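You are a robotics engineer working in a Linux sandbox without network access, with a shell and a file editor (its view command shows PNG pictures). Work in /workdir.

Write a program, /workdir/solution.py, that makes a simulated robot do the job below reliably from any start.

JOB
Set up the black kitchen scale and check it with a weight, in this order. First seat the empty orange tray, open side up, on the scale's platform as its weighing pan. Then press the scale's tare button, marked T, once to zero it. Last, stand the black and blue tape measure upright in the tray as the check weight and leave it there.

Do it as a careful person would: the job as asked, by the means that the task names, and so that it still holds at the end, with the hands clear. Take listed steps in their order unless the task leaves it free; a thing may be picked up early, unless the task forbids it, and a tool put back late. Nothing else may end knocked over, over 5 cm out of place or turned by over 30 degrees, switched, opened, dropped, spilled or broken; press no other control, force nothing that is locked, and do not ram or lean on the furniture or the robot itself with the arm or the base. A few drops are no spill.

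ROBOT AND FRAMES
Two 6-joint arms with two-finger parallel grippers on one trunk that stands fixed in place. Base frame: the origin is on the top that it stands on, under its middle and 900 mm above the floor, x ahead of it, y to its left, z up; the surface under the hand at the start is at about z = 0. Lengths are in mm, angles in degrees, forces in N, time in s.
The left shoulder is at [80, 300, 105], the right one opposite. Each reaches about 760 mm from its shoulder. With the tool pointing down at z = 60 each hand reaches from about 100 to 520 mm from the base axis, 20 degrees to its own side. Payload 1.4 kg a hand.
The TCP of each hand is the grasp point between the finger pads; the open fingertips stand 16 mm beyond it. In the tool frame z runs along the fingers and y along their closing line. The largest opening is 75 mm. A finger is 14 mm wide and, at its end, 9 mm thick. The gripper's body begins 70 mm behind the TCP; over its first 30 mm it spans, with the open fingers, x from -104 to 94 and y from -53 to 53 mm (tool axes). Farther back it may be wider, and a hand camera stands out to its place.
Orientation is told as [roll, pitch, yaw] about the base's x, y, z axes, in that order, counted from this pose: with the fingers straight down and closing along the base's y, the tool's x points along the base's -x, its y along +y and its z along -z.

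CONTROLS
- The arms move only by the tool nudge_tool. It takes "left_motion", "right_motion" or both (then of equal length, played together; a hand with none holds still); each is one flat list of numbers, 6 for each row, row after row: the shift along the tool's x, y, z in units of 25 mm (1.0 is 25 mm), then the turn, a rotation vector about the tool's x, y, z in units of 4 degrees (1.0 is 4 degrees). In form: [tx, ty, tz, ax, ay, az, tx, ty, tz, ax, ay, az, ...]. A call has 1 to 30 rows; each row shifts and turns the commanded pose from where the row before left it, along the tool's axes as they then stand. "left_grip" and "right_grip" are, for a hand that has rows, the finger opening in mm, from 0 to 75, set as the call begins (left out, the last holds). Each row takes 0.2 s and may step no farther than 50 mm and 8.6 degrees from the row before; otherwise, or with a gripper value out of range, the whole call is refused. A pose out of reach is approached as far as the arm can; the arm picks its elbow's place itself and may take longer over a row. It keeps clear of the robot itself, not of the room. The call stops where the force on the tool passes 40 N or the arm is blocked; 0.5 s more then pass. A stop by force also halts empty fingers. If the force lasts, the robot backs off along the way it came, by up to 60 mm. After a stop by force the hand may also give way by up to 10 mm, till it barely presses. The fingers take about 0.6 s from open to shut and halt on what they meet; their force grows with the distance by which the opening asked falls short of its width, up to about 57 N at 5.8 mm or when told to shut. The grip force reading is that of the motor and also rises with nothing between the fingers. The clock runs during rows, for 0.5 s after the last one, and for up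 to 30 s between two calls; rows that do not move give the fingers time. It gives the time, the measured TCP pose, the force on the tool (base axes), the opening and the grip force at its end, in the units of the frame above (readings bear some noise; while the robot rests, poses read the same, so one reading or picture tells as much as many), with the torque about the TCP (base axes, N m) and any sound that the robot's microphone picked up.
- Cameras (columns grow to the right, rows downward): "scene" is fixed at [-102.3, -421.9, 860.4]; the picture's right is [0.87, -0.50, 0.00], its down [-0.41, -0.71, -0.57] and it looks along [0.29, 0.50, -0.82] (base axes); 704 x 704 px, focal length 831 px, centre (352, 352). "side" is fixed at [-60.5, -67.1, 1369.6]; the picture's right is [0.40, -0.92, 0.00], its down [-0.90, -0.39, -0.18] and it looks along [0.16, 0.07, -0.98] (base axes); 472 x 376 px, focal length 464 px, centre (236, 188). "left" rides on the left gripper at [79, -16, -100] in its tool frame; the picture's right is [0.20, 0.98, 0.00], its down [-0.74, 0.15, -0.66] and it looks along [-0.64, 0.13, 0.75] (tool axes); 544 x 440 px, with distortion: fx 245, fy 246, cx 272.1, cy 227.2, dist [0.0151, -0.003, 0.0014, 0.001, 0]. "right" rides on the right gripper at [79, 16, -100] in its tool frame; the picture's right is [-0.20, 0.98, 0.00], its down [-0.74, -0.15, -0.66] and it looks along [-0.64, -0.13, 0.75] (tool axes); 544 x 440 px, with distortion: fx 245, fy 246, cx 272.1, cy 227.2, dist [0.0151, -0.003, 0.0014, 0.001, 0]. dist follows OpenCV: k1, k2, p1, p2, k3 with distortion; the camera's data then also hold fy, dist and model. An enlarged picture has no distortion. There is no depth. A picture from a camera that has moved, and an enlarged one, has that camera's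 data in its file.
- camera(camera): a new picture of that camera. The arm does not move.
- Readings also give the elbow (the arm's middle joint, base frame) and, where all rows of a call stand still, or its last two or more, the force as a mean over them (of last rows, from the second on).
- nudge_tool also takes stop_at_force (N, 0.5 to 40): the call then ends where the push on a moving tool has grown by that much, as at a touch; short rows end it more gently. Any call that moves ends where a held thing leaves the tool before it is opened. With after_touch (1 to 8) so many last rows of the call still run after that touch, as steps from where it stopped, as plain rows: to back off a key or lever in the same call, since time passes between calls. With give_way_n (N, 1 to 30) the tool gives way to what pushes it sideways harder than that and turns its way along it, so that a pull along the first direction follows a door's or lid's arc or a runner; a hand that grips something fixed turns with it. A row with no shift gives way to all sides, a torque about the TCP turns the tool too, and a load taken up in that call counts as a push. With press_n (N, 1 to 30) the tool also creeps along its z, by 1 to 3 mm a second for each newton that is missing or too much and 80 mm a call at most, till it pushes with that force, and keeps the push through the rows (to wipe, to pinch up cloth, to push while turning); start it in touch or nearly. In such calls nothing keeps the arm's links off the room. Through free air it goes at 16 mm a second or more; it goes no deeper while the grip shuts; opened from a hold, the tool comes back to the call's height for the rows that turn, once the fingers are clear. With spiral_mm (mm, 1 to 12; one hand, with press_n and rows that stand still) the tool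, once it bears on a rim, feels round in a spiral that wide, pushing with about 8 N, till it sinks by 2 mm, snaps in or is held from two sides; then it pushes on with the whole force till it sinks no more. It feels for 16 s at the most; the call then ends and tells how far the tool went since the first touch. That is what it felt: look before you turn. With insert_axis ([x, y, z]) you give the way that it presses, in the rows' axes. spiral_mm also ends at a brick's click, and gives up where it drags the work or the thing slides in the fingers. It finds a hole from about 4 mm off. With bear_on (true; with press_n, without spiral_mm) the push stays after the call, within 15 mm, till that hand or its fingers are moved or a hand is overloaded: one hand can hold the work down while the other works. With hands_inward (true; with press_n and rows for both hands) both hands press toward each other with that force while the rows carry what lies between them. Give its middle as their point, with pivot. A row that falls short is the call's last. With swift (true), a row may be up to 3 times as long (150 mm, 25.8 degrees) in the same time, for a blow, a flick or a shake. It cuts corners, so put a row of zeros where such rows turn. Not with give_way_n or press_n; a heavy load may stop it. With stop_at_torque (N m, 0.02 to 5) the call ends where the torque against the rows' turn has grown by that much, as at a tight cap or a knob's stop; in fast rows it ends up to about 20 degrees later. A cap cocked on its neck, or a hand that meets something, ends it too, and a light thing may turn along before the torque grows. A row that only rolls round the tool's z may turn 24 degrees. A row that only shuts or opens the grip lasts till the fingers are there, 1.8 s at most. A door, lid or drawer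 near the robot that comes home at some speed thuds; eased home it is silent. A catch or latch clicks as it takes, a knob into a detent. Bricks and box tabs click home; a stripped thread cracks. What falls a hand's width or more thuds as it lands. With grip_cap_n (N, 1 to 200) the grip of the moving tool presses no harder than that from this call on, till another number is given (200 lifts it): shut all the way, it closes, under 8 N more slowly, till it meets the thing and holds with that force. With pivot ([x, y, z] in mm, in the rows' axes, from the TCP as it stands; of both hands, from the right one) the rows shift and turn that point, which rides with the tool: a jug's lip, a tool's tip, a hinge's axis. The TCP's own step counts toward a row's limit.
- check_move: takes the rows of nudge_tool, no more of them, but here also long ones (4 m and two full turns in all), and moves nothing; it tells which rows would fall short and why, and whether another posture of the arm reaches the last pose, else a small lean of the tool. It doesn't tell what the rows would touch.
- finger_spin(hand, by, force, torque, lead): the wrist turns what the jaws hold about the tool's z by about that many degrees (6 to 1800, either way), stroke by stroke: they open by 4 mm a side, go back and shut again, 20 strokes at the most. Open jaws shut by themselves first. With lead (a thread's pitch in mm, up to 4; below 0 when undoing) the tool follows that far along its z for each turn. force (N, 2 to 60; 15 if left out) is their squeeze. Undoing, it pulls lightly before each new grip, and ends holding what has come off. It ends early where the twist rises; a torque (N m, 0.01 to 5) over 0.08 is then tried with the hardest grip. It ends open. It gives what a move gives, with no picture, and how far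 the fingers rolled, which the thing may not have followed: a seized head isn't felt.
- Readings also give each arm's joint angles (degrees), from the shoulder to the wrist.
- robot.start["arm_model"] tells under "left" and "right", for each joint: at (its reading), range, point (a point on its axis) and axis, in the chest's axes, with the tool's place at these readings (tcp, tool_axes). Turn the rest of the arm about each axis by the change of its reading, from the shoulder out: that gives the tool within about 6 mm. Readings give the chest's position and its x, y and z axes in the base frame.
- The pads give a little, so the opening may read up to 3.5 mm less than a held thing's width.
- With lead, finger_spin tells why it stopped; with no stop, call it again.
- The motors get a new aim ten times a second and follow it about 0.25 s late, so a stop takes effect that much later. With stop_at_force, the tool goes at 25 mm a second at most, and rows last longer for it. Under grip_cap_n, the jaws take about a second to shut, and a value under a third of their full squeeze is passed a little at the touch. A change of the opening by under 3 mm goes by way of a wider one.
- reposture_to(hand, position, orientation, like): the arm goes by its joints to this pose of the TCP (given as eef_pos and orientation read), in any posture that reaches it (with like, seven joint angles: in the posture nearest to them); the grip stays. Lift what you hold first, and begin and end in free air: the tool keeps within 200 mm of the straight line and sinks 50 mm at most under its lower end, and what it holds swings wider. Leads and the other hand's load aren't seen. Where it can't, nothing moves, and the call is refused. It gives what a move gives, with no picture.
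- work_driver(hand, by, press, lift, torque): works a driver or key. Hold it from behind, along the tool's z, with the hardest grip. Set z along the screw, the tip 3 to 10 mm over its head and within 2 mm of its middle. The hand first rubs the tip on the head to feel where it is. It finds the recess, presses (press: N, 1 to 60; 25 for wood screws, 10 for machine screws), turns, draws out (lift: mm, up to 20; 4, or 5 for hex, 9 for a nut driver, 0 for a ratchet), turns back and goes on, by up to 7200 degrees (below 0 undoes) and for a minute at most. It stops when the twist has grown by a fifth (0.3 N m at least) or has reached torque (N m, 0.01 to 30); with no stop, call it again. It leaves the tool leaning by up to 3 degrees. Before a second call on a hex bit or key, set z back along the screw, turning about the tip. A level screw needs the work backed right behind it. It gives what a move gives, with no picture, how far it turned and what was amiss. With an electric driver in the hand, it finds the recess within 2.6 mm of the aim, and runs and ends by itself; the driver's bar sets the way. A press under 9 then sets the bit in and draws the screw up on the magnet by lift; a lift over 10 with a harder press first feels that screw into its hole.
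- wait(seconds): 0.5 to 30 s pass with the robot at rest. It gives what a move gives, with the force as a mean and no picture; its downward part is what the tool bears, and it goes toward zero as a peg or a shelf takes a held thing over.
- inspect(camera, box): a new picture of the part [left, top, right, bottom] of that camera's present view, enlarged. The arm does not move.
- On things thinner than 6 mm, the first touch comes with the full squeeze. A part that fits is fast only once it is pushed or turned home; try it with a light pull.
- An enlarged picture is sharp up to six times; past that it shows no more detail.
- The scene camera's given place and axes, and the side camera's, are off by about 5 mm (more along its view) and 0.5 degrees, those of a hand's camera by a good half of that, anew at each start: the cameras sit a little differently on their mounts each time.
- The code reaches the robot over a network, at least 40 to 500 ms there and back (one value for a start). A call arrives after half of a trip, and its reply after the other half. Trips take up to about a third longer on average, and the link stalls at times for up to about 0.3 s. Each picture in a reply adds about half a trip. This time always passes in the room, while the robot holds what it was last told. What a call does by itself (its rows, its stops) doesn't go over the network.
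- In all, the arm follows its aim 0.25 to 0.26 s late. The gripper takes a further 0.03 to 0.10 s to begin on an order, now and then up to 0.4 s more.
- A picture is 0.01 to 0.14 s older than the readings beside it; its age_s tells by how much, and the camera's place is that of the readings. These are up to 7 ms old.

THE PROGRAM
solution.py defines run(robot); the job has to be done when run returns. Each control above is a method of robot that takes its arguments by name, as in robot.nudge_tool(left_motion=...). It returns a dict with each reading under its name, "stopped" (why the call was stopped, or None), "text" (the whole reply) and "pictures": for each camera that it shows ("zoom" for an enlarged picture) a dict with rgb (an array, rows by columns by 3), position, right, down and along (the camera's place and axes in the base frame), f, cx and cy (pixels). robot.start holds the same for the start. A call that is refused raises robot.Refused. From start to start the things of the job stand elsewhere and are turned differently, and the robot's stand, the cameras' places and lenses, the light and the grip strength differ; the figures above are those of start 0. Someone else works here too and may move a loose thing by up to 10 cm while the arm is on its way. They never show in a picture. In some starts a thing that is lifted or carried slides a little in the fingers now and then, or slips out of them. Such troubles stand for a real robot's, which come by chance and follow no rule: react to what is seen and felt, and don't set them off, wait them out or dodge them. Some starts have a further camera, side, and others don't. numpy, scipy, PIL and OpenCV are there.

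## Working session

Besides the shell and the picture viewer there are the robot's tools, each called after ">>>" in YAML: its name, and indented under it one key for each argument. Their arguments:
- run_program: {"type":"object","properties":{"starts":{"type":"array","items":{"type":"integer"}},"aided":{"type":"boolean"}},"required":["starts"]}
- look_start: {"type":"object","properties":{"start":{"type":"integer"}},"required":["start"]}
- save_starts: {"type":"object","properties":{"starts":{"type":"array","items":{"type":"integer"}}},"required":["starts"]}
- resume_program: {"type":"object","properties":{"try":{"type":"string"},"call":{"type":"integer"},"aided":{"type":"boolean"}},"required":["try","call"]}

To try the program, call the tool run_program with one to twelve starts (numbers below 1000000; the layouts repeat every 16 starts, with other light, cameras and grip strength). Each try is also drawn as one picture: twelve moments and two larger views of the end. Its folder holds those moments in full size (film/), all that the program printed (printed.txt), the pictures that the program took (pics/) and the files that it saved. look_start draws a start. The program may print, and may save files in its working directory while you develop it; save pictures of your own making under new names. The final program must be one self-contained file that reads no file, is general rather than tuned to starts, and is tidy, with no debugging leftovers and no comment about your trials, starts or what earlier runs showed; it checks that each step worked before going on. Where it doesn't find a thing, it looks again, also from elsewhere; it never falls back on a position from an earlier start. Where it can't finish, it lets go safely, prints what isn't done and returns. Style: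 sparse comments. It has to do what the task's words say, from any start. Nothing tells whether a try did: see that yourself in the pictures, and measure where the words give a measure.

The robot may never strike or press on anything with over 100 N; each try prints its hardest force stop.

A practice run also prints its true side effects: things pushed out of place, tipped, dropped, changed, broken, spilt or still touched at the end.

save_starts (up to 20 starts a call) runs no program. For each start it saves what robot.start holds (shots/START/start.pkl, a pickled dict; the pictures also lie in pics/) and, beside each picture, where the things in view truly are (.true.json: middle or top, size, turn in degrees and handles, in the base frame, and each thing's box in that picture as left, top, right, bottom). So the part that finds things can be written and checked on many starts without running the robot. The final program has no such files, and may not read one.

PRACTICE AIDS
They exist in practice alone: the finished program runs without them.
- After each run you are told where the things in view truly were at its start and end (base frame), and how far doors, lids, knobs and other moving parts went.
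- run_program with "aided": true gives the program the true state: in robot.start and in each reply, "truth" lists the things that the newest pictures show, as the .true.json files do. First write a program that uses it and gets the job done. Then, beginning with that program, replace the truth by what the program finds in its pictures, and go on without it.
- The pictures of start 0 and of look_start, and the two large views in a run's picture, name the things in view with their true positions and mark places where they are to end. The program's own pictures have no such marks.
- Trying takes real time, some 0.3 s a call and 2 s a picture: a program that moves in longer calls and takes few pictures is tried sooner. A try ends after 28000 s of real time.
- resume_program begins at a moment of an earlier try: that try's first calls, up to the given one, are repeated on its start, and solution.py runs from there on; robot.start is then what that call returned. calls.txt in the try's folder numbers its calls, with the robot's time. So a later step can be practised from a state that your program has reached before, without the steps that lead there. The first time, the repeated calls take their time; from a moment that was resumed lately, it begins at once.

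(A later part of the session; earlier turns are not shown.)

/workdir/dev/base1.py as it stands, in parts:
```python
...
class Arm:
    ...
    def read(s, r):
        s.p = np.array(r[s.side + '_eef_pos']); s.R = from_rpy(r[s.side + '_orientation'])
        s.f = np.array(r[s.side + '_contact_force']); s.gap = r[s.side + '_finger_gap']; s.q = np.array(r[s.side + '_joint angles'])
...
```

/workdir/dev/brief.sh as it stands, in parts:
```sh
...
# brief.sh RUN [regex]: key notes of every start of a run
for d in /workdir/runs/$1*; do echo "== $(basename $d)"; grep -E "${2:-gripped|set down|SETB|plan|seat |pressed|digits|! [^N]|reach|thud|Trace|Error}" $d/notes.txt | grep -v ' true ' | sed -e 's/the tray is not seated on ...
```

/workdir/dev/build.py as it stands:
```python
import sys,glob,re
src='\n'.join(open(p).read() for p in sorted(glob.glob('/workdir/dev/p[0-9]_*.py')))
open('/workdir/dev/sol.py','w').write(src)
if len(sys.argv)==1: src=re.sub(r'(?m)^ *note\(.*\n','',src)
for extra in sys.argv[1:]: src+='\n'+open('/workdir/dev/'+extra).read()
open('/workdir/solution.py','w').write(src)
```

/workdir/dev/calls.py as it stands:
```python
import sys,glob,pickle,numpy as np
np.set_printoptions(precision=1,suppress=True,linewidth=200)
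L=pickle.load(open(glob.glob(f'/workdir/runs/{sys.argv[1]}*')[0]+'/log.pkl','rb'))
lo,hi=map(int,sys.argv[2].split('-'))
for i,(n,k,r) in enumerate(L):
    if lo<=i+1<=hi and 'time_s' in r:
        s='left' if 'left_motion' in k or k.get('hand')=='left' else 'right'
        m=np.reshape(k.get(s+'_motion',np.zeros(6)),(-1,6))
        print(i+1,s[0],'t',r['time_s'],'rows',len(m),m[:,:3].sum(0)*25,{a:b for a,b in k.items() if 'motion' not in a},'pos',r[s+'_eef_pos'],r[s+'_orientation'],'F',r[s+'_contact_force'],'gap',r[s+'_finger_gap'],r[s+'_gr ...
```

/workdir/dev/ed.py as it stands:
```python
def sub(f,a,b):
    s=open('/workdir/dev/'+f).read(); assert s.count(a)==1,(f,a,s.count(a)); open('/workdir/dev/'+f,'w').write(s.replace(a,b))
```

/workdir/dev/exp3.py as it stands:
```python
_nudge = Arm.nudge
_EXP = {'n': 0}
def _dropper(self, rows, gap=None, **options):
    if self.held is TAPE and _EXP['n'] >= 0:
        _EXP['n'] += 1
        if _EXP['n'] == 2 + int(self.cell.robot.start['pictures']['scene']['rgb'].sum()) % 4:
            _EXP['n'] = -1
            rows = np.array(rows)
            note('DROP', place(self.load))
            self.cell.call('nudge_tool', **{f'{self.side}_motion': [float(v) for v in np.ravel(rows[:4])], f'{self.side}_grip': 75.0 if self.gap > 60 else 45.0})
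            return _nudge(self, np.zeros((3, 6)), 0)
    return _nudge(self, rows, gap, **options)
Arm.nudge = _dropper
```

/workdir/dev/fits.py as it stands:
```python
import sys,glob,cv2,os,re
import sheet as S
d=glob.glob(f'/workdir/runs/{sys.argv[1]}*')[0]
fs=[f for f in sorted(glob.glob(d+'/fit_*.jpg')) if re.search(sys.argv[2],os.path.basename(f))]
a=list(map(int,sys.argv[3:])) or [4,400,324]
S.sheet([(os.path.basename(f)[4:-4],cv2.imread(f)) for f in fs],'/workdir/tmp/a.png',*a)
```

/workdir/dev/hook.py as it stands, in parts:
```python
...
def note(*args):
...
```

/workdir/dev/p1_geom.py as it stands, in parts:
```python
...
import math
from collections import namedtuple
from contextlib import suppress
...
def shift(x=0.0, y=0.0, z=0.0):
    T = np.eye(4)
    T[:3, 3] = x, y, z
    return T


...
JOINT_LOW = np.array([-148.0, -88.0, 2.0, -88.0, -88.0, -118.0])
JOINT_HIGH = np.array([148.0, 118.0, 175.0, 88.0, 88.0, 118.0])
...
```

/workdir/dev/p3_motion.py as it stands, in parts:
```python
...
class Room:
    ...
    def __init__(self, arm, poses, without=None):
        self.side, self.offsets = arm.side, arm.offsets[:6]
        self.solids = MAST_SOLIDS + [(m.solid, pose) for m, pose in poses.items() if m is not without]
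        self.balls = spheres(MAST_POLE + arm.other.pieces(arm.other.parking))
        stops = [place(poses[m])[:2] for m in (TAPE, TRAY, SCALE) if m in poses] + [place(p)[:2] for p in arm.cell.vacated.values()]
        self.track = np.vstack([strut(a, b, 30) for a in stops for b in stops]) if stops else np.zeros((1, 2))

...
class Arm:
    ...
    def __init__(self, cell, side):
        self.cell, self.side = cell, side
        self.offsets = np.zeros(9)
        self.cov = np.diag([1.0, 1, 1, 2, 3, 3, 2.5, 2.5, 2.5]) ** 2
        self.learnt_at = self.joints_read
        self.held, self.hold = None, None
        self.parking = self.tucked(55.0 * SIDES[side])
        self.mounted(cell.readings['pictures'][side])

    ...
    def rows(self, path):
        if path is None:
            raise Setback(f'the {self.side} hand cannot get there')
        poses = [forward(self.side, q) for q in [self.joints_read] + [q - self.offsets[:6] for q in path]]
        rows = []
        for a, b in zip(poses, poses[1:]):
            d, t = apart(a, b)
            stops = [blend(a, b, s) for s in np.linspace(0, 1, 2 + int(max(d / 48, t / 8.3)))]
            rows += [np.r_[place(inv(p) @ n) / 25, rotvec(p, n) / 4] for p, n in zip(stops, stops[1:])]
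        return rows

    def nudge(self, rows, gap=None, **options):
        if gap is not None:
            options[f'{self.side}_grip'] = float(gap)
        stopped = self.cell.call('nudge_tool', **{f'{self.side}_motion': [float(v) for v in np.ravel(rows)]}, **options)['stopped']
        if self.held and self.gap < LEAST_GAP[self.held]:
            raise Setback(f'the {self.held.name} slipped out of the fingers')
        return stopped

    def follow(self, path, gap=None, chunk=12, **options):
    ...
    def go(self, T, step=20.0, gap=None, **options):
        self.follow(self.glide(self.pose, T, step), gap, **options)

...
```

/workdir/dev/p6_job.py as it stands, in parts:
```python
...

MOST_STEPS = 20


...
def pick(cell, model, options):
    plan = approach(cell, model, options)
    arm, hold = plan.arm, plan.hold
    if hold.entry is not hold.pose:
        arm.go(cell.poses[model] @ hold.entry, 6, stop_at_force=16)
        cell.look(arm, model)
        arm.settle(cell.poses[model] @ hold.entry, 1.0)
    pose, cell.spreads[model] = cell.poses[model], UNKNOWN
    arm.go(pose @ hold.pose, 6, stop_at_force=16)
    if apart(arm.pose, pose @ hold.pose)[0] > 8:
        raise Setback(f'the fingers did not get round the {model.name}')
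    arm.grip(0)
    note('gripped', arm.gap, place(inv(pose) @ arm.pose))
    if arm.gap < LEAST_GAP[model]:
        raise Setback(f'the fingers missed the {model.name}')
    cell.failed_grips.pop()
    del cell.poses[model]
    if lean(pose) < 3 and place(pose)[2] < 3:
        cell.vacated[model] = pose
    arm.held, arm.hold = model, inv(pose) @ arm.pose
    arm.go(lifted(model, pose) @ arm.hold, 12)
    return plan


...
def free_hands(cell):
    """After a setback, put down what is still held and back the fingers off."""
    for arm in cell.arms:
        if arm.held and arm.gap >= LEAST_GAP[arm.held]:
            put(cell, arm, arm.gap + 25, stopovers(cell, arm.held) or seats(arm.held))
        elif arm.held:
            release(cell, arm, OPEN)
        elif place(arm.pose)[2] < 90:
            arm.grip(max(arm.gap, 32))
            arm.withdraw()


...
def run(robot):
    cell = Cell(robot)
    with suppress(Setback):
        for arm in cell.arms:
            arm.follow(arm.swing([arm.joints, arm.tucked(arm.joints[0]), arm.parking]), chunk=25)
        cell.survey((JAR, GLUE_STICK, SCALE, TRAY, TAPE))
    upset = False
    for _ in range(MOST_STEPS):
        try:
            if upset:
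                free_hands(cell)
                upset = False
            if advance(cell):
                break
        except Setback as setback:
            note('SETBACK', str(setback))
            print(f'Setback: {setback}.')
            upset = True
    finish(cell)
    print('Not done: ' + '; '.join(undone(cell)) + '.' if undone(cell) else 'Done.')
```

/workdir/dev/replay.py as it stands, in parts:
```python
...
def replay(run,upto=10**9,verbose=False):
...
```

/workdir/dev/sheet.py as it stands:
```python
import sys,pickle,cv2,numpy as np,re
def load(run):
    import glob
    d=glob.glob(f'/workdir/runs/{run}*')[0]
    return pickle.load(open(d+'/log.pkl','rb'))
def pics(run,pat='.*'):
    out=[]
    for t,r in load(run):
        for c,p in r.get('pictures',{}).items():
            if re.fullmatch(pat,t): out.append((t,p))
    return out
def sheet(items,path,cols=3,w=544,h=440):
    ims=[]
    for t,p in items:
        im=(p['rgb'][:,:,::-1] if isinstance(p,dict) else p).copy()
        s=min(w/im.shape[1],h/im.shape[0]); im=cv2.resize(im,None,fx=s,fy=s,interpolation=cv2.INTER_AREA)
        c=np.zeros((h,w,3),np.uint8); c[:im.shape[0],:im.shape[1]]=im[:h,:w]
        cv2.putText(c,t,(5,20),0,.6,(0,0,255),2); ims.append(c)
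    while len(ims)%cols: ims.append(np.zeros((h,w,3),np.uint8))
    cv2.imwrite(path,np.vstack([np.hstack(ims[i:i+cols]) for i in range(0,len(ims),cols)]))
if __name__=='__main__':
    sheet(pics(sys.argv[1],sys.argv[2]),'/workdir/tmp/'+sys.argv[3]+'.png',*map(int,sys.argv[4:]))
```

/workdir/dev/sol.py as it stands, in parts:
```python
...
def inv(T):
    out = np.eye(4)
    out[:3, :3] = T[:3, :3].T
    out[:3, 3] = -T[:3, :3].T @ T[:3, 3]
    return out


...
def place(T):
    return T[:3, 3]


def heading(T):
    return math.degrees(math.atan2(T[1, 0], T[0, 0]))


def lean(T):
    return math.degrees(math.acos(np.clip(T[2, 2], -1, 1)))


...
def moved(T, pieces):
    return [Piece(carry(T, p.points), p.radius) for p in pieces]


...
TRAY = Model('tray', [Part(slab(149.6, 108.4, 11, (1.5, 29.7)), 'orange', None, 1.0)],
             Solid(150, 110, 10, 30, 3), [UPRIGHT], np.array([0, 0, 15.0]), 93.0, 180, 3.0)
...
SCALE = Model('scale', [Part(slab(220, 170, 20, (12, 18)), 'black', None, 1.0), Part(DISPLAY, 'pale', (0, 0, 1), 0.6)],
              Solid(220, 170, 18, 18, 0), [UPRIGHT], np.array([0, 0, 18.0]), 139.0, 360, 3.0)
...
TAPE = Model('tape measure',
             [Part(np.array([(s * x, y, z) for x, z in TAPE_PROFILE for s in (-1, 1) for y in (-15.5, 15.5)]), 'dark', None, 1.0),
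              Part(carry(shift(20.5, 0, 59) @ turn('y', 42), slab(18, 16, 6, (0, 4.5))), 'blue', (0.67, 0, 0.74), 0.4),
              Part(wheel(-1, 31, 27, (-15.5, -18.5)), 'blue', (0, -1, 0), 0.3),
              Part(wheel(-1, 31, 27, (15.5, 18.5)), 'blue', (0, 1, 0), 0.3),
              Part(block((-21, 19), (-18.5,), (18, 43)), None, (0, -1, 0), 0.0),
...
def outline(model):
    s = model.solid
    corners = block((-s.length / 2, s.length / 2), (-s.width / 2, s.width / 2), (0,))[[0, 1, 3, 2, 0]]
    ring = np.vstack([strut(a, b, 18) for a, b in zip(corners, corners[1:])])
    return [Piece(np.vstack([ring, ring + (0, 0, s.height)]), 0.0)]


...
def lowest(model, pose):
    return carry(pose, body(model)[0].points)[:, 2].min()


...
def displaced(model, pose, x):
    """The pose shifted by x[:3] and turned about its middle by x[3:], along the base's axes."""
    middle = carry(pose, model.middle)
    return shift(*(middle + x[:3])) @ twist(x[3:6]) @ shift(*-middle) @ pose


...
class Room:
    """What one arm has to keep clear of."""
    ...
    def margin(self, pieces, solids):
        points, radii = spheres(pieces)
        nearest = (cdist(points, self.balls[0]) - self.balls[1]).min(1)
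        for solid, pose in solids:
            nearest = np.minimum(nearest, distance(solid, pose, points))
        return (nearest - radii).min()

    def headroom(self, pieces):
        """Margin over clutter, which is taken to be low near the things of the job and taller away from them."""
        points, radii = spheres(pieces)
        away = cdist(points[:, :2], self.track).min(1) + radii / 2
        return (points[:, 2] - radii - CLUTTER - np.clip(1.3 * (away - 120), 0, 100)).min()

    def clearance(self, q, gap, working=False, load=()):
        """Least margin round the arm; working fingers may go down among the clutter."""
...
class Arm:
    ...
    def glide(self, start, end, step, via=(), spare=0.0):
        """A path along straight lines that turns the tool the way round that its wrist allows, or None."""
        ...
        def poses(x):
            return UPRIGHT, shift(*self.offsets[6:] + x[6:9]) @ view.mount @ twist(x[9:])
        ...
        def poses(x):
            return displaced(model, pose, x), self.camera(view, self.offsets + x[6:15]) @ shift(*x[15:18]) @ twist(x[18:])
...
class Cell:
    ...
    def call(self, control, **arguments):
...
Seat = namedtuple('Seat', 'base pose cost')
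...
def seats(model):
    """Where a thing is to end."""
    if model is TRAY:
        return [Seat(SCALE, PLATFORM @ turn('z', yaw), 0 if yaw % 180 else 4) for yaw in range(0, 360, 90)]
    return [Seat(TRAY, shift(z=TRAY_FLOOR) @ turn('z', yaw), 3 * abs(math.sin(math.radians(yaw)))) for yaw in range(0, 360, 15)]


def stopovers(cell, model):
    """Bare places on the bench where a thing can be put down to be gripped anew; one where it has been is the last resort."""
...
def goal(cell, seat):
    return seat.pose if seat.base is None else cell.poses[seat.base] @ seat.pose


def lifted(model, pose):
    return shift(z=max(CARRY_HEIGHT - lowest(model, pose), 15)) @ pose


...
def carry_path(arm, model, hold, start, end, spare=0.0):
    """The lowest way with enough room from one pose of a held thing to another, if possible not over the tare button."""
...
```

View /workdir/runs/018_start119/film/01_627s.png

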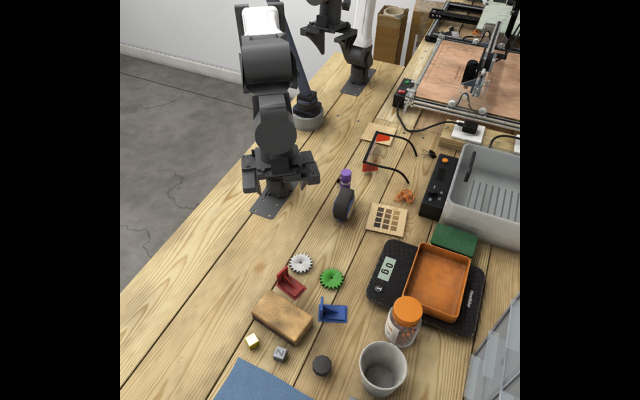

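```bash
cd /workdir/dev; python3 calls.py 018_start119 60-70; python3 fits.py 018_start119 'fit_(07[2-9]|08[0-9]|152)_' 5 300 260
```

```text
60 r t 122.1 rows 1 [ 1.5 -1.4  0.4] {} pos [4.9, -544.1, 96.5] [-0.5, -17.5, 165.2] F [-0.4, -2.4, 0.6] gap 67.6 0.1 
61 r t 124.8 rows 9 [ 3.9  1.7 49.2] {'stop_at_force': 16} pos [-5.9, -541.5, 47.8] [-0.6, -17.3, 165.5] F [0.9, 0.0, 2.0] gap 67.6 0.0 
62 r t 126.7 rows 4 [0. 0. 0.] {'right_grip': 0.0} pos [-5.7, -541.5, 47.4] [-0.7, -17.2, 165.6] F [0.4, -1.3, 4.5] gap 31.6 58.0 
63 r t 128.4 rows 5 [-17.8  -2.3 -57.5] {} pos [-6.3, -540.3, 104.9] [-0.8, -17.1, 165.4] F [1.5, -0.4, -3.2] gap 31.6 57.8 
64 r t 133.2 rows 7 [ 70.6 -20.8 -61.7] {} pos [80.3, -517.5, 144.7] [-1.4, -16.8, -156.0] F [-0.1, 1.9, -3.6] gap 31.6 58.0 
65 r t 135.4 rows 7 [ 73.6  40.9 -39.5] {} pos [171.5, -495.0, 161.1] [-2.1, -16.0, -117.5] F [-1.3, 2.3, -4.3] gap 31.7 58.2 
66 r t 137.3 rows 6 [ 35.8  73.4 -13. ] {} pos [250.9, -473.8, 161.0] [-2.1, -15.5, -84.4] F [-1.9, 1.6, -4.4] gap 31.6 58.0 
67 r t 138.8 rows 4 [-2.1 58.5 -2.4] {'right_grip': 45.0} pos [309.4, -463.2, 166.2] [-2.3, -15.4, -62.5] F [-3.1, 1.3, -2.5] gap 45.7 0.0 
68 r t 140.5 rows 3 [0. 0. 0.] {'right_grip': 0.0} pos [310.9, -463.5, 166.0] [-2.0, -15.3, -62.4] F [-0.1, 1.7, -1.1] gap 0.0 43.8 
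69 r t 142.4 rows 4 [0. 0. 0.] {'right_grip': 75.0} pos [311.0, -463.4, 166.0] [-2.0, -15.3, -62.4] F [0.4, -0.9, -0.1] gap 74.6 0.1 
70 r t 144.1 rows 5 [  0.8  -3.  -49.8] {} pos [302.7, -451.6, 212.4] [-1.9, -15.4, -62.3] F [-3.7, 1.0, -2.5] gap 74.6 0.0 
```

```bash
cd /workdir/dev; cat replay.py; python3 calls.py 018_start115 85-96; python3 calls.py 018_start119 99-102
```

```text
"""cell=replay(run, upto): runs the program on logged replies; returns the cell when call number upto+1 is asked for"""
import sol,glob,pickle,sys
from vis import *
class Stop(BaseException): pass
def replay(run,upto=10**9,verbose=False):
    L=pickle.load(open(glob.glob(f'/workdir/runs/{run}*')[0]+'/log.pkl','rb')); box={}
    def note(*a):
        if verbose: print(f'[{R.i}]',*[x.name if isinstance(x,Model) else (f'sup {x.support:.2f} len {x.length:.0f}/{x.marks:.0f} {place(x.pose)} {heading(x.pose):.1f} {lean(x.pose):.1f}' if isinstance(x,Fit) else x) for x in a if not isinstance(x,(View,Plan))])
    sol.note=note
    class R:
        start=L[0][2]; i=1
        class Refused(Exception): pass
        def __getattr__(s,name):
            def f(**k):
                if R.i>=min(upto,len(L)) or L[R.i][0]!=name: print('stop at',R.i,name); raise Stop
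                R.i+=1; return L[R.i-1][2]
            return f
    init=sol.Cell.__init__
    def grab(s,r): init(s,r); box['c']=s
    sol.Cell.__init__=grab
    try: sol.run(R())
    except Stop: pass
    sol.Cell.__init__=init
    return box['c'],L
85 l t 230.4 rows 9 [-242.6   21.4  176.9] {'left_grip': 32.0} pos [510.3, 95.7, 126.2] [1.6, -30.2, -70.3] F [-5.7, 1.9, -2.8] gap 32.4 0.0 
87 l t 233.7 rows 6 [-5.8 -2.7 50.6] {} pos [521.3, 65.9, 86.2] [2.0, -29.9, -70.8] F [-4.6, 2.6, -2.2] gap 32.4 0.1 
88 l t 234.7 rows 1 [ 1.8 -1.5  0.5] {} pos [519.4, 66.6, 81.2] [1.5, -29.7, -70.0] F [6.1, -1.4, 1.4] gap 32.4 0.0 
90 l t 236.9 rows 1 [-2.2  0.3 -3.5] {} pos [520.3, 65.1, 86.0] [2.1, -30.0, -70.0] F [-2.6, 1.3, -1.5] gap 32.4 0.2 
91 l t 239.4 rows 7 [ 1.  -0.3 41.1] {'stop_at_force': 16} pos [528.4, 48.4, 53.3] [2.6, -30.0, -70.5] F [-5.2, 1.5, -0.4] gap 32.4 0.0 
92 l t 241.3 rows 4 [0. 0. 0.] {'left_grip': 0.0} pos [529.7, 47.3, 53.6] [2.6, -29.9, -70.3] F [-0.8, 0.4, 0.5] gap 1.7 52.4 
93 l t 242.9 rows 4 [-19.9   1.3 -35.3] {} pos [528.8, 49.0, 91.8] [2.3, -29.6, -70.1] F [-6.3, 2.5, -2.9] gap 1.7 52.5 
100 l t 251.7 rows 9 [ 16.  234.3  -3.7] {} pos [177.5, 468.4, 208.1] [0.5, -12.1, 54.9] F [0.8, 1.9, 2.0] gap 75.1 0.1 
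101 r t 254.3 rows 9 [ 16.6 224.6 -14.5] {'right_grip': 75.0} pos [258.5, -299.4, 214.6] [-1.4, -11.3, -0.5] F [-0.2, 0.0, 0.3] gap 74.6 0.1 
```

```bash
cd /workdir/dev; cp ../runs/018_start115/solution.py /workdir/tmp/s115.py; cat > t_a.py <<'E'
import sol
from replay import *
src=open('/workdir/dev/exp3.py').read()
sol.note=lambda *a:None
exec(src,sol.__dict__)
c,L=replay('018_start115',94)
arm=c.arms[0]; print(arm.held, arm.joints, arm.offsets)
for m,p in c.poses.items(): print(m.name, place(p), heading(p), lean(p))
room=Room(arm,c.poses,TRAY); load=moved(inv(arm.hold),outline(TRAY))
print('here', room.clearance(arm.joints,30,load=load), room.clearance(arm.joints,30), room.margin(moved(arm.pose,load),room.solids), room.headroom(moved(arm.pose,load)))
for s in seats(TRAY):
    end=lifted(TRAY,goal(c,s)); p=arm.glide(arm.pose,end@arm.hold,22)
    print(heading(s.pose), p and [round(room.clearance(q,30,load=load),1) for q in p])
E
python3 t_a.py 2>&1 | tail -20
```

```text
       [ 72.7,  49.7,   1.5],
       [ 72.7,  49.7,  29.7],
       [ 70.3,  52.1,   1.5],
       [ 70.3,  52.1,  29.7],
       [ 67.2,  53.7,   1.5],
       [ 67.2,  53.7,  29.7],
       [ 63.8,  54.2,   1.5],
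       [ 63.8,  54.2,  29.7]]), colour='orange', facing=None, weight=1.0)], solid=Solid(length=150, width=110, radius=10, height=30, wall=3), stances=[array([[1., 0., 0., 0.],
       [0., 1., 0., 0.],
       [0., 0., 1., 0.],
       [0., 0., 0., 1.]])], middle=array([ 0.,  0., 15.]), radius=93.0, symmetry=180, grain=3.0) [-24.1  47.8  45.9  63.2 -19.5 -38.4] [ 1.2 -0.6  1.   0.1 -0.9  1.8 -3.1 -0.6 -0.3]
jar [462.9 -47.3  -0. ] 6.193881406388077 0.14473351926349406
scale [479.8  74.6  -0.1] -0.5589356986560641 0.09575951742717125
glue stick [229.6 235.7   0. ] 1.4259803226386225 0.012883857706946826
tape measure [408.8  59.6  35. ] -84.95561398272392 90.08493181016158
here -57.72081325957555 42.3712670179729 37.497658217400144 -67.72081325957555
0.0 None
90.0 [np.float64(-34.4), np.float64(-11.3), np.float64(11.1), np.float64(11.3), np.float64(14.6)]
180.0 [np.float64(-53.7), np.float64(-48.7), np.float64(-42.7), np.float64(-35.8), np.float64(-28.0), np.float64(-19.4), np.float64(-10.0), np.float64(0.1), np.float64(10.9), np.float64(16.0), np.float64(11.6), np.float64(9.4)]
-90.00000000000001 None
```

```bash
cd /workdir/dev; cat > e.py <<'E'
from ed import sub
sub('p3_motion.py',"""        stops = [place(poses[m])[:2] for m in (TAPE, TRAY, SCALE) if m in poses] + [place(p)[:2] for p in arm.cell.vacated.values()]
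""","""        stops = [poses[m] for m in (TAPE, TRAY, SCALE) if m in poses] + [*arm.cell.vacated.values()] + [arm.origin] * bool(arm.held)
        stops = [place(pose)[:2] for pose in stops]
""")
sub('p3_motion.py',"self.held, self.hold = None, None","self.held, self.hold, self.origin = None, None, None")
sub('p3_motion.py',"[self.joints_read] + [q - self.offsets[:6] for q in path]]","[self.joints_read, *np.clip(np.array(path) - self.offsets[:6], JOINT_LOW, JOINT_HIGH)]]")
sub('p6_job.py',"arm.held, arm.hold = model, inv(pose) @ arm.pose","arm.held, arm.hold, arm.origin = model, inv(pose) @ arm.pose, pose")
sub('p6_job.py',"stopovers(cell, arm.held) or seats(arm.held))","stopovers(cell, arm.held) + [Seat(None, arm.origin, 50)])")
sub('p6_job.py',"MOST_STEPS = 20\n","MOST_STEPS, MOST_REPEATS = 20, 5\n")
sub('p6_job.py',"""    upset = False
    for _ in range(MOST_STEPS):""","""    upset, setbacks = False, Counter()
    for _ in range(MOST_STEPS):""")
sub('p6_job.py',"""            upset = True
""","""            upset = True
            setbacks[str(setback)] += 1
            if max(setbacks.values()) == MOST_REPEATS:
                break
""")
sub('p1_geom.py',"from collections import namedtuple","from collections import Counter, namedtuple")
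E
python3 e.py
cat > exp4.py <<'E'

_pick = pick
_EXP = {'done': False}
def pick(cell, model, options):
    plan = _pick(cell, model, options)
    if model is TAPE and not _EXP['done']:
        _EXP['done'] = True
        arm = plan.arm
        k = int(cell.robot.start['pictures']['scene']['rgb'].sum())
        seat, arm.cell = None, cell
        pose = arm.load
        toward = place(cell.vacated[TRAY]) - place(pose); toward[2] = 0
        far = np.linalg.norm(toward)
        tries = []
        for s in ([0.45, 0.6, 0.8][k % 3], 0.6, 0.8, 1.0):
            for sign in ((1, -1) if k % 2 else (-1, 1)):
                end = displaced(TAPE, shift(*(toward * s)) @ pose, np.r_[0, 0, 0, 38 * sign * pose[:3, 0]])
                end = shift(z=25 - lowest(TAPE, end)) @ end
                tries.append((end, carry_path(arm, TAPE, arm.hold, pose, shift(z=35) @ end)))
        end, path = next(t for t in tries if t[1])
        arm.follow(path); arm.go(end @ arm.hold)
        note('DROP', place(arm.load), lean(arm.load))
        cell.call('nudge_tool', **{f'{arm.side}_motion': [0.0] * 12 + [0, 0, -1.0, 0, 0, 0] * 2, f'{arm.side}_grip': 75.0})
        _nudge_ = arm.nudge(np.zeros((3, 6)), 0)
    return plan
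E
python3 build.py hook.py exp4.py; python3 -c "import sys; sys.path.insert(0,'/workdir'); import solution"
```

```text
(no output)
```

>>> run_program:
  starts: [128,129,135,137]
  aided: true

```text
start 128: the program ran to its end; ended at 216 s after 94 calls; force stops 0; side effects: gear green was pushed out of place; picture: runs/019_start128/film.png
truly, at the start (base frame, mm): printed tray middle [219.0, 134.0, 15.0], turned 7.0 degrees; kitchen scale pan top [498.0, 70.0, 18.0], turned -90.0 degrees; kitchen scale tare button middle [394.0, 15.0, 19.0], slid to -0.0 (shut 0.0, open 2.0); tape measure middle [60.0, -126.0, 33.0], turned 47.0 degrees; dryer heat dial middle [432.0, 300.0, 57.0], turned to 0.0 degrees (shut 0.0, open 180.0); failed print middle [370.0, 303.0, 9.0], turned -90.0 degrees; printed knob middle [350.0, -175.0, 13.0], turned 132.0 degrees; printed block middle [450.0, -250.0, 18.0], turned -90.0 degrees; printed cup middle [450.0, -150.0, 38.0], turned -90.0 degrees; scorched coaster middle [350.0, 215.0, 3.0], turned -82.0 degrees; dryer start button middle [435.0, 430.0, 53.0], slid to -0.0 (shut 0.0, open 2.0); printed cube middle [270.0, -185.0, 10.0], turned 95.0 degrees; glass cleaner bottle middle [480.0, -370.0, 112.0], turned 110.0 degrees; sponge middle [510.0, 198.0, 16.0]; spool dryer middle [559.0, 360.0, 46.0], turned -90.0 degrees; glue stick cap middle [230.0, 230.0, 79.0], turned -90.0 degrees
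truly, at the end (base frame, mm): printed tray middle [500.0, 71.0, 33.0], turned -91.0 degrees; kitchen scale pan top [498.0, 70.0, 18.0], turned -90.0 degrees; kitchen scale tare button middle [394.0, 15.0, 19.0], slid to -0.0 (shut 0.0, open 2.0); tape measure middle [507.0, 73.0, 55.0], turned -166.0 degrees; pair of laser goggles middle [299.0, 414.0, 25.0], turned -86.0 degrees; plywood coaster middle [225.0, 530.0, 3.0], turned -87.0 degrees; clip lever middle [201.0, 287.0, 10.0], turned to -0.0 degrees (shut 0.0, open 35.0); glue stick cap middle [230.0, 230.0, 79.0], turned -90.0 degrees; cleaning cloth middle [298.0, -322.0, 1.0]; dryer start button middle [435.0, 430.0, 53.0], slid to -0.0 (shut 0.0, open 2.0); glass cleaner bottle trigger middle [490.0, -399.0, 180.0], turned to -0.0 degrees (shut 0.0, open 20.0); failed print middle [370.0, 303.0, 9.0], turned -90.0 degrees; glass cleaner bottle middle [480.0, -370.0, 112.0], turned 110.0 degrees; dryer heat dial middle [432.0, 300.0, 57.0], turned to 0.0 degrees (shut 0.0, open 180.0); printed cube middle [210.0, -185.0, 10.0], turned 58.0 degrees; printed cube middle [270.0, -185.0, 10.0], turned 95.0 degrees
truly, parts that move: kitchen scale tare button slides from 0 (shut) to 2 (open) mm: -0 at the start, -0 to -0 on the way, -0 at the end; dryer heat dial turns from 0 (shut) to 180 (open) degrees: 0 at the start, 0 to 0 on the way, 0 at the end; dryer start button slides from 0 (shut) to 2 (open) mm: -0 at the start, -0 to -0 on the way, -0 at the end; glass cleaner bottle trigger turns from 0 (shut) to 20 (open) degrees: -0 at the start, -0 to -0 on the way, -0 at the end; clip lever turns from 0 (shut) to 35 (open) degrees: -0 at the start, -0 to -0 on the way, -0 at the end; clip lever turns from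 0 (shut) to 35 (open) degrees: -0 at the start, -0 to -0 on the way, -0 at the end; dryer lid turns from 0 (shut) to 100 (open) degrees: -0 at the start, -0 to -0 on the way, -0 at the end; clip lever turns from 0 (shut) to 35 (open) degrees: -0 at the start, -0 to -0 on the way, -0 at the end
Setback: the tape measure slipped out of the fingers.
Done.

start 129: the program ran to its end; ended at 277 s after 120 calls; force stops 0; side effects: none; picture: runs/019_start129/film.png
truly, at the start (base frame, mm): printed tray middle [240.0, 59.0, 15.0], turned 0.0 degrees; kitchen scale pan top [498.0, 20.0, 18.0], turned -90.0 degrees; kitchen scale tare button middle [394.0, -35.0, 19.0], slid to -0.0 (shut 0.0, open 2.0); tape measure middle [82.0, -82.0, 33.0], turned -35.0 degrees; dryer heat dial middle [432.0, 250.0, 57.0], turned to 0.0 degrees (shut 0.0, open 180.0); dryer start button middle [435.0, 380.0, 53.0], slid to -0.0 (shut 0.0, open 2.0); printed block middle [450.0, -300.0, 18.0], turned -90.0 degrees; failed print middle [370.0, 253.0, 9.0], turned -90.0 degrees; printed knob middle [350.0, -225.0, 13.0], turned 132.0 degrees; printed cup middle [450.0, -200.0, 38.0], turned -90.0 degrees; glass cleaner bottle middle [480.0, -420.0, 112.0], turned 110.0 degrees; spool dryer middle [559.0, 310.0, 46.0], turned -90.0 degrees; cleaning cloth middle [298.0, -372.0, 1.0]; glass cleaner bottle trigger middle [490.0, -449.0, 180.0], turned to -0.0 degrees (shut 0.0, open 20.0); printed cube middle [270.0, -235.0, 10.0], turned 95.0 degrees; pair of laser goggles middle [299.0, 364.0, 25.0], turned -86.0 degrees
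truly, at the end (base frame, mm): printed tray middle [503.0, 22.0, 33.0], turned -90.0 degrees; kitchen scale pan top [498.0, 20.0, 18.0], turned -90.0 degrees; kitchen scale tare button middle [394.0, -35.0, 19.0], slid to -0.0 (shut 0.0, open 2.0); tape measure middle [505.0, 23.0, 55.0], turned -165.0 degrees; plywood coaster middle [225.0, 480.0, 3.0], turned -87.0 degrees; pair of laser goggles middle [299.0, 364.0, 25.0], turned -86.0 degrees; cleaning cloth middle [298.0, -372.0, 1.0]; clip lever middle [387.0, 449.0, 10.0], turned to -0.0 degrees (shut 0.0, open 35.0); binder clip middle [384.0, 447.0, 5.0], turned -60.0 degrees; clip lever middle [201.0, 237.0, 10.0], turned to -0.0 degrees (shut 0.0, open 35.0); dryer start button middle [435.0, 380.0, 53.0], slid to -0.0 (shut 0.0, open 2.0); glue stick cap middle [230.0, 180.0, 79.0], turned -90.0 degrees; printed cube middle [210.0, -235.0, 10.0], turned 58.0 degrees; glass cleaner bottle trigger middle [490.0, -449.0, 180.0], turned to -0.0 degrees (shut 0.0, open 20.0); printed cube middle [270.0, -235.0, 10.0], turned 95.0 degrees; glass cleaner bottle middle [480.0, -420.0, 112.0], turned 110.0 degrees
truly, parts that move: kitchen scale tare button slides from 0 (shut) to 2 (open) mm: -0 at the start, -0 to -0 on the way, -0 at the end; dryer heat dial turns from 0 (shut) to 180 (open) degrees: 0 at the start, 0 to 0 on the way, 0 at the end; dryer start button slides from 0 (shut) to 2 (open) mm: -0 at the start, -0 to -0 on the way, -0 at the end; glass cleaner bottle trigger turns from 0 (shut) to 20 (open) degrees: -0 at the start, -0 to -0 on the way, -0 at the end; clip lever turns from 0 (shut) to 35 (open) degrees: -0 at the start, -0 to -0 on the way, -0 at the end; clip lever turns from 0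 (shut) to 35 (open) degrees: -0 at the start, -0 to -0 on the way, -0 at the end; dryer lid turns from 0 (shut) to 100 (open) degrees: -0 at the start, -0 to -0 on the way, -0 at the end; clip lever turns from 0 (shut) to 35 (open) degrees: -0 at the start, -0 to -0 on the way, -0 at the end
Setback: the tape measure slipped out of the fingers.
Setback: the tape measure slipped out of the fingers.
Done.

start 135: the program ran to its end; ended at 131 s after 56 calls; force stops 0; side effects: tape measure is still touched; picture: runs/019_start135/film.png
truly, at the start (base frame, mm): printed tray middle [212.0, -369.0, 15.0], turned -177.0 degrees; kitchen scale pan top [498.0, -430.0, 18.0], turned -90.0 degrees; kitchen scale tare button middle [394.0, -485.0, 19.0], slid to -0.0 (shut 0.0, open 2.0); tape measure middle [-10.0, -550.0, 33.0], turned 166.0 degrees; engraver start button middle [238.0, 270.0, 53.0], slid to -0.0 (shut 0.0, open 2.0); printed bracket middle [220.0, -545.0, 20.0], turned -16.0 degrees; laser head middle [441.0, 265.0, 147.0], slid to -0.0 (shut 0.0, open 310.0); engraver power switch middle [237.0, 205.0, 52.0], turned to -12.0 degrees (shut -12.0, open 12.0); printed gear middle [220.0, -475.0, 4.0], turned -90.0 degrees; sanding block middle [240.0, -620.0, 15.0], turned -10.0 degrees; printed cube middle [210.0, -685.0, 10.0], turned 58.0 degrees; printed gear middle [295.0, -490.0, 4.0], turned -53.0 degrees; printed bracket middle [325.0, -565.0, 20.0], turned 21.0 degrees; engraver gantry middle [452.0, 436.0, 117.0], slid to -0.0 (shut -80.0, open 110.0); printed cube middle [270.0, -685.0, 10.0], turned 95.0 degrees; engraver mains cord middle [322.0, 111.0, 21.0]
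truly, at the end (base frame, mm): printed tray middle [497.0, -429.0, 33.0], turned 90.0 degrees; kitchen scale pan top [498.0, -430.0, 18.0], turned -90.0 degrees; kitchen scale tare button middle [394.0, -485.0, 19.0], slid to -0.0 (shut 0.0, open 2.0); tape measure middle [-10.0, -552.0, 89.0], turned 166.0 degrees; printed bracket middle [220.0, -545.0, 20.0], turned -16.0 degrees; printed gear middle [220.0, -475.0, 4.0], turned -90.0 degrees; engraver start button middle [238.0, 270.0, 53.0], slid to -0.0 (shut 0.0, open 2.0); printed cube middle [210.0, -685.0, 10.0], turned 58.0 degrees; sanding block middle [240.0, -620.0, 15.0], turned -10.0 degrees; engraver gantry middle [452.0, 436.0, 117.0], slid to -0.0 (shut -80.0, open 110.0); engraver power switch middle [237.0, 205.0, 52.0], turned to -12.0 degrees (shut -12.0, open 12.0); engraver motor cable middle [369.0, 642.0, 25.0]; printed cube middle [270.0, -685.0, 10.0], turned 95.0 degrees; printed gear middle [295.0, -490.0, 4.0], turned -53.0 degrees; printed bracket middle [325.0, -565.0, 20.0], turned 21.0 degrees; laser head middle [441.0, 265.0, 147.0], slid to -0.0 (shut 0.0, open 310.0)
truly, parts that move: kitchen scale tare button slides from 0 (shut) to 2 (open) mm: -0 at the start, -0 to -0 on the way, -0 at the end; engraver start button slides from 0 (shut) to 2 (open) mm: -0 at the start, -0 to -0 on the way, -0 at the end; laser head slides from 0 (shut) to 310 (open) mm: -0 at the start, -0 to -0 on the way, -0 at the end; engraver power switch turns from -12 (shut) to 12 (open) degrees: -12 at the start, -12 to -12 on the way, -12 at the end; engraver gantry slides from -80 (shut) to 110 (open) mm: -0 at the start, -0 to -0 on the way, -0 at the end; dryer heat dial turns from 0 (shut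) to 180 (open) degrees: 0 at the start, 0 to 0 on the way, 0 at the end; clip lever turns from 0 (shut) to 35 (open) degrees: -0 at the start, -0 to -0 on the way, -0 at the end
back (most recent call last):
  File "solution.py", line 1495, in run
    _run(_Robot(robot))
    ~~~~^^^^^^^^^^^^^^^
  File "solution.py", line 1440, in run
    if advance(cell):
       ~~~~~~~^^^^^^
  File "solution.py", line 1408, in advance
    move(cell, TAPE, seats(TAPE) + laid_out(cell))
    ~~~~^^^^^^^^^^^^^^^^^^^^^^^^^^^^^^^^^^^^^^^^^^
  File "solution.py", line 1301, in move
    plan = pick(cell, model, options + stopovers(cell, model))
  File "solution.py", line 1520, in pick
    end, path = next(t for t in tries if t[1])
                ~~~~^^^^^^^^^^^^^^^^^^^^^^^^^^
StopIteration

start 137: the program ran to its end; ended at 312 s after 122 calls; force stops 0; side effects: none; picture: runs/019_start137/film.png
truly, at the start (base frame, mm): printed tray middle [240.0, 59.0, 15.0], turned 0.0 degrees; kitchen scale pan top [498.0, 20.0, 18.0], turned -90.0 degrees; kitchen scale tare button middle [394.0, -35.0, 19.0], slid to -0.0 (shut 0.0, open 2.0); tape measure middle [113.0, 44.0, 33.0], turned 2.0 degrees; dryer heat dial middle [432.0, 250.0, 57.0], turned to 0.0 degrees (shut 0.0, open 180.0); dryer start button middle [435.0, 380.0, 53.0], slid to -0.0 (shut 0.0, open 2.0); printed block middle [450.0, -300.0, 18.0], turned -90.0 degrees; failed print middle [370.0, 253.0, 9.0], turned -90.0 degrees; printed knob middle [350.0, -225.0, 13.0], turned 132.0 degrees; glass cleaner bottle middle [480.0, -420.0, 112.0], turned 110.0 degrees; printed cup middle [450.0, -200.0, 38.0], turned -90.0 degrees; cleaning cloth middle [298.0, -372.0, 1.0]; spool dryer middle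 [559.0, 310.0, 46.0], turned -90.0 degrees; glass cleaner bottle trigger middle [490.0, -449.0, 180.0], turned to -0.0 degrees (shut 0.0, open 20.0); printed cube middle [270.0, -235.0, 10.0], turned 95.0 degrees; pair of laser goggles middle [299.0, 364.0, 25.0], turned -86.0 degrees
truly, at the end (base frame, mm): printed tray middle [503.0, 22.0, 33.0], turned -89.0 degrees; kitchen scale pan top [498.0, 20.0, 18.0], turned -90.0 degrees; kitchen scale tare button middle [394.0, -35.0, 19.0], slid to -0.0 (shut 0.0, open 2.0); tape measure middle [497.0, 20.0, 55.0], turned -94.0 degrees; plywood coaster middle [225.0, 480.0, 3.0], turned -87.0 degrees; pair of laser goggles middle [299.0, 364.0, 25.0], turned -86.0 degrees; engraver mains cord middle [322.0, 561.0, 21.0]; cleaning cloth middle [298.0, -372.0, 1.0]; clip lever middle [387.0, 449.0, 10.0], turned to -0.0 degrees (shut 0.0, open 35.0); clip lever middle [201.0, 237.0, 10.0], turned to -0.0 degrees (shut 0.0, open 35.0); binder clip middle [201.0, 234.0, 5.0], turned 10.0 degrees; dryer start button middle [435.0, 380.0, 53.0], slid to -0.0 (shut 0.0, open 2.0); printed cube middle [210.0, -235.0, 10.0], turned 58.0 degrees; glue stick cap middle [230.0, 180.0, 79.0], turned -90.0 degrees; glass cleaner bottle trigger middle [490.0, -449.0, 180.0], turned to -0.0 degrees (shut 0.0, open 20.0); printed cube middle [270.0, -235.0, 10.0], turned 95.0 degrees
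truly, parts that move: kitchen scale tare button slides from 0 (shut) to 2 (open) mm: -0 at the start, -0 to -0 on the way, -0 at the end; dryer heat dial turns from 0 (shut) to 180 (open) degrees: 0 at the start, 0 to 0 on the way, 0 at the end; dryer start button slides from 0 (shut) to 2 (open) mm: -0 at the start, -0 to -0 on the way, -0 at the end; glass cleaner bottle trigger turns from 0 (shut) to 20 (open) degrees: -0 at the start, -0 to -0 on the way, -0 at the end; engraver power switch turns from -12 (shut) to 12 (open) degrees: -12 at the start, -12 to -12 on the way, -12 at the end; clip lever turns from 0 (shut) to 35 (open) degrees: -0 at the start, -0 to -0 on the way, -0 at the end; clip lever turns from 0 (shut) to 35 (open) degrees: -0 at the start, -0 to -0 on the way, -0 at the end; dryer lid turns from 0 (shut) to 100 (open) degrees: -0 at the start, -0 to -0 on the way, -0 at the end
Setback: the tape measure slipped out of the fingers.
Done.
```

```bash
cd /workdir/dev; for s in 128 129 137; do echo == $s; cut -c1-170 ../runs/019_start$s/notes.txt | sed -e 's/tape measure/tape/; s/; the commanded.*//; s/true .*measure/true/' | awk '/DROP/{f=1} f' | grep -vE 'fixed (scene|side) tape|jar|glue|mount|hand left (scale|tray)' | awk '{k=$2 $3 $4 $5 $6 $7} $2!="true" || k!=l {print} $2=="true" {l=k}' | head -42; done
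```

```text
== 128
[65] DROP [176.3  19.3  36.2] 37.61
[67] SETBACK the tape slipped out of the fingers
[72]    true [175, 17, 33] 53 1
[72] bearing left ring 0.91 sup 0.89 len 88/0 at [ 0.  0. -0.] yaw -0.0 lean 0.0
[72] hand left tape 2.23 sup 0.98 len 164/168 at [181.5  17.5  -0. ] yaw 54.4 lean 0.1
[72] state ['the tape does not stand in the tray'] [4.1 2.6 0.1]
[72] plan left tape 34.60 25.00 hold [ 0.  0. 42.] yaw 180 tilt 25 gap 68.0 seat [0. 0. 3.] 105 0
[74] bearing left ring 0.05 sup 0.57 len 101/0 at [ 0.  0. -0.] yaw -0.0 lean 0.0
[74] hand left tape 0.78 sup 0.95 len 223/58 at [181.7  18.1   0. ] yaw 54.0 lean 0.0
[76] bearing left ring 0.02 sup 0.52 len 90/0 at [-0.  0. -0.] yaw -0.0 lean 0.0
[76] hand left tape 0.62 sup 0.95 len 219/58 at [180.8  18.1  -0. ] yaw 53.9 lean 0.0
[79] gripped 31.50 [ 0.6 -0.2 41. ]
[85]    true [501, 70, 103] -166 1
[89] set down [1.5 0.3 2.8] [3.3, -2.4, 5.9]
[93]    true [507, 73, 55] -166 1
[93] hand left tape 0.32 sup 0.99 len 205/58 at [510.9  74.6  21. ] yaw -165.9 lean 0.0
[93] state [] [4.2 2.2 0.1]
== 129
[70] DROP [223.6  49.7  35.2] 37.76
[72] SETBACK the tape slipped out of the fingers
[77]    true [225, 54, 33] -41 1
[77] hand right tape 2.85 sup 0.99 len 183/195 at [231.4  57.6   0. ] yaw -42.3 lean 0.1
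[77] state ['the tape does not stand in the tray'] [3.1 0.1 0.1]
[77] plan left tape 34.04 24.95 hold [ 0.  0. 42.] yaw 0 tilt 30 gap 68.0 seat [0. 0. 3.] 75 0
[82] bearing left ring 0.00 sup 0.00 len 0/0 at [0. 0. 0.] yaw 0.0 lean 0.0
[82] hand left tape 1.61 sup 0.97 len 247/0 at [230.2  57.7   0. ] yaw -41.9 lean 0.0
[85] bearing left ring 0.00 sup 0.00 len 0/0 at [0. 0. 0.] yaw 0.0 lean 0.0
[85] hand left tape 0.29 sup 0.95 len 238/0 at [229.5  57.7  -0. ] yaw -41.4 lean 0.0
[88] gripped 31.40 [-1.5 -1.3 41.8]
[89] ! stopped in row 6 (left hand): the held thing left the tool
[89] SETBACK the tape slipped out of the fingers
[93]    true [219, 55, 33] -39 1
[93] hand left tape 0.34 sup 0.98 len 216/0 at [223.3  61.8  -0. ] yaw -40.7 lean 0.0
[93] state ['the tape does not stand in the tray'] [3.1 0.1 0.1]
[93] plan right tape 32.72 25.00 hold [ 0.  0. 42.] yaw 180 tilt 35 gap 68.0 seat [0. 0. 3.] -75 0
[99] hand right tape 2.21 sup 0.96 len 231/58 at [223.3  60.8   0. ] yaw -40.4 lean 0.0
[102] hand right tape 0.06 sup 0.95 len 224/58 at [223.1  60.8   0. ] yaw -40.2 lean 0.0
[104] gripped 31.40 [-1.9 -1.7 43.8]
[110]    true [500, 18, 91] -166 1
[110] hand right tray 1.60 sup 1.00 len 269/0 at [501.7  21.9  18. ] yaw -90.6 lean 0.1
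[115] set down [3.2 3.8 5.1] [-4.0, -4.0, 4.6]
[119]    true [505, 23, 55] -165 1
[119] hand right scale 1.23 sup 0.96 len 458/172 at [483.8  21.6  -0.1] yaw -0.3 lean 0.1
[119] hand right tray 1.52 sup 0.99 len 355/0 at [502.8  22.6  18.1] yaw -90.4 lean 0.2
[119] hand right tape 0.14 sup 0.82 len 161/58 at [506.2  23.5  21. ] yaw -168.7 lean 0.0
[119] state [] [4.6 1.1 0.1]
== 137
[65] DROP [171.5  31.1  34.5] 37.33
[67] SETBACK the tape slipped out of the fingers
[72]    true [171, 81, 16] 2 90
[72] bearing left ring 0.59 sup 0.81 len 104/0 at [ 0.  0. -0.] yaw 0.0 lean 0.0
[72] hand left tape 0.73 sup 0.49 len 101/0 at [172.2  79.2  -0. ] yaw 9.4 lean 0.1
[72] search left tape 4.07 sup 0.96 len 260/172 at [171.5  57.9  17. ] yaw 1.3 lean 90.2
[72] state ['the tape does not stand in the tray'] [4.2 2.8 0.1]
[72] plan right tape 31.65 25.00 hold [ 0.  -9.  32.5] yaw 180 tilt 0 gap 75.0 seat [224.1  86.2  17. ] -150 90
[78] bearing right ring 0.00 sup 0.00 len 0/0 at [0. 0. 0.] yaw 0.0 lean 0.0
[78] hand right tape 7.16 sup 0.92 len 265/170 at [171.6  57.4  17. ] yaw 1.9 lean 90.0
[80] bearing right ring 7.18 sup 0.64 len 60/0 at [-0.1  0.   0.1] yaw 0.0 lean 0.0
[80] hand right tape 0.76 sup 0.91 len 256/160 at [172.   56.8  17. ] yaw 1.7 lean 90.0
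[82] gripped 66.30 [  1.9 -10.9  32.9]
[90] set down [ 0.8  0.5 12.4] [1.8, 0.8, 9.6]
[94]    true [237, 48, 16] -148 90
[94] hand right tape 1.98 sup 0.89 len 216/183 at [219.9  87.9  17.1] yaw -148.9 lean 90.1
[94] state ['the tape does not stand in the tray'] [4.2 2.8 0.1]
[94] plan right tape -28.47 16.32 hold [ -0.  -16.6  29.4] yaw 90 tilt 70 gap 75.0 seat [-0.  -9.9  7.8] -0 18
[97] hand right tape 5.44 sup 0.93 len 282/156 at [220.   87.1  17.1] yaw -148.3 lean 90.1
[99] hand right tape 0.82 sup 0.90 len 275/136 at [219.6  86.7  17. ] yaw -147.9 lean 90.1
[102] bearing right ring 0.00 sup 0.00 len 0/0 at [0. 0. 0.] yaw 0.0 lean 0.0
[102] hand right tape 0.66 sup 0.88 len 274/123 at [220.   86.9  17. ] yaw -147.9 lean 90.1
[105] gripped 71.60 [  0.5 -15.7  31.1]
[110]    true [497, -5, 104] -94 19
[110] hand right tray 14.35 sup 0.85 len 252/0 at [500.9  22.6  17.9] yaw -89.8 lean 0.1
[112]    true [503, 15, 92] -93 20
[112] hand right tray 1.28 sup 0.90 len 257/0 at [501.4  23.   18. ] yaw -89.4 lean 0.2
[117] set down [4.1 1.8 3.6] [1.1, 0.7, 2.3]
[121]    true [497, 20, 55] -94 1
[121] hand right scale 0.63 sup 0.94 len 441/168 at [480.6  17.2   0. ] yaw 0.2 lean 0.1
[121] hand right tray 0.82 sup 0.95 len 289/0 at [501.6  22.4  18.1] yaw -88.7 lean 0.1
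[121] hand right tape 0.84 sup 1.00 len 203/156 at [498.2  20.   21.1] yaw -94.4 lean 0.1
[121] state [] [6.5 5.1 0.1]
```

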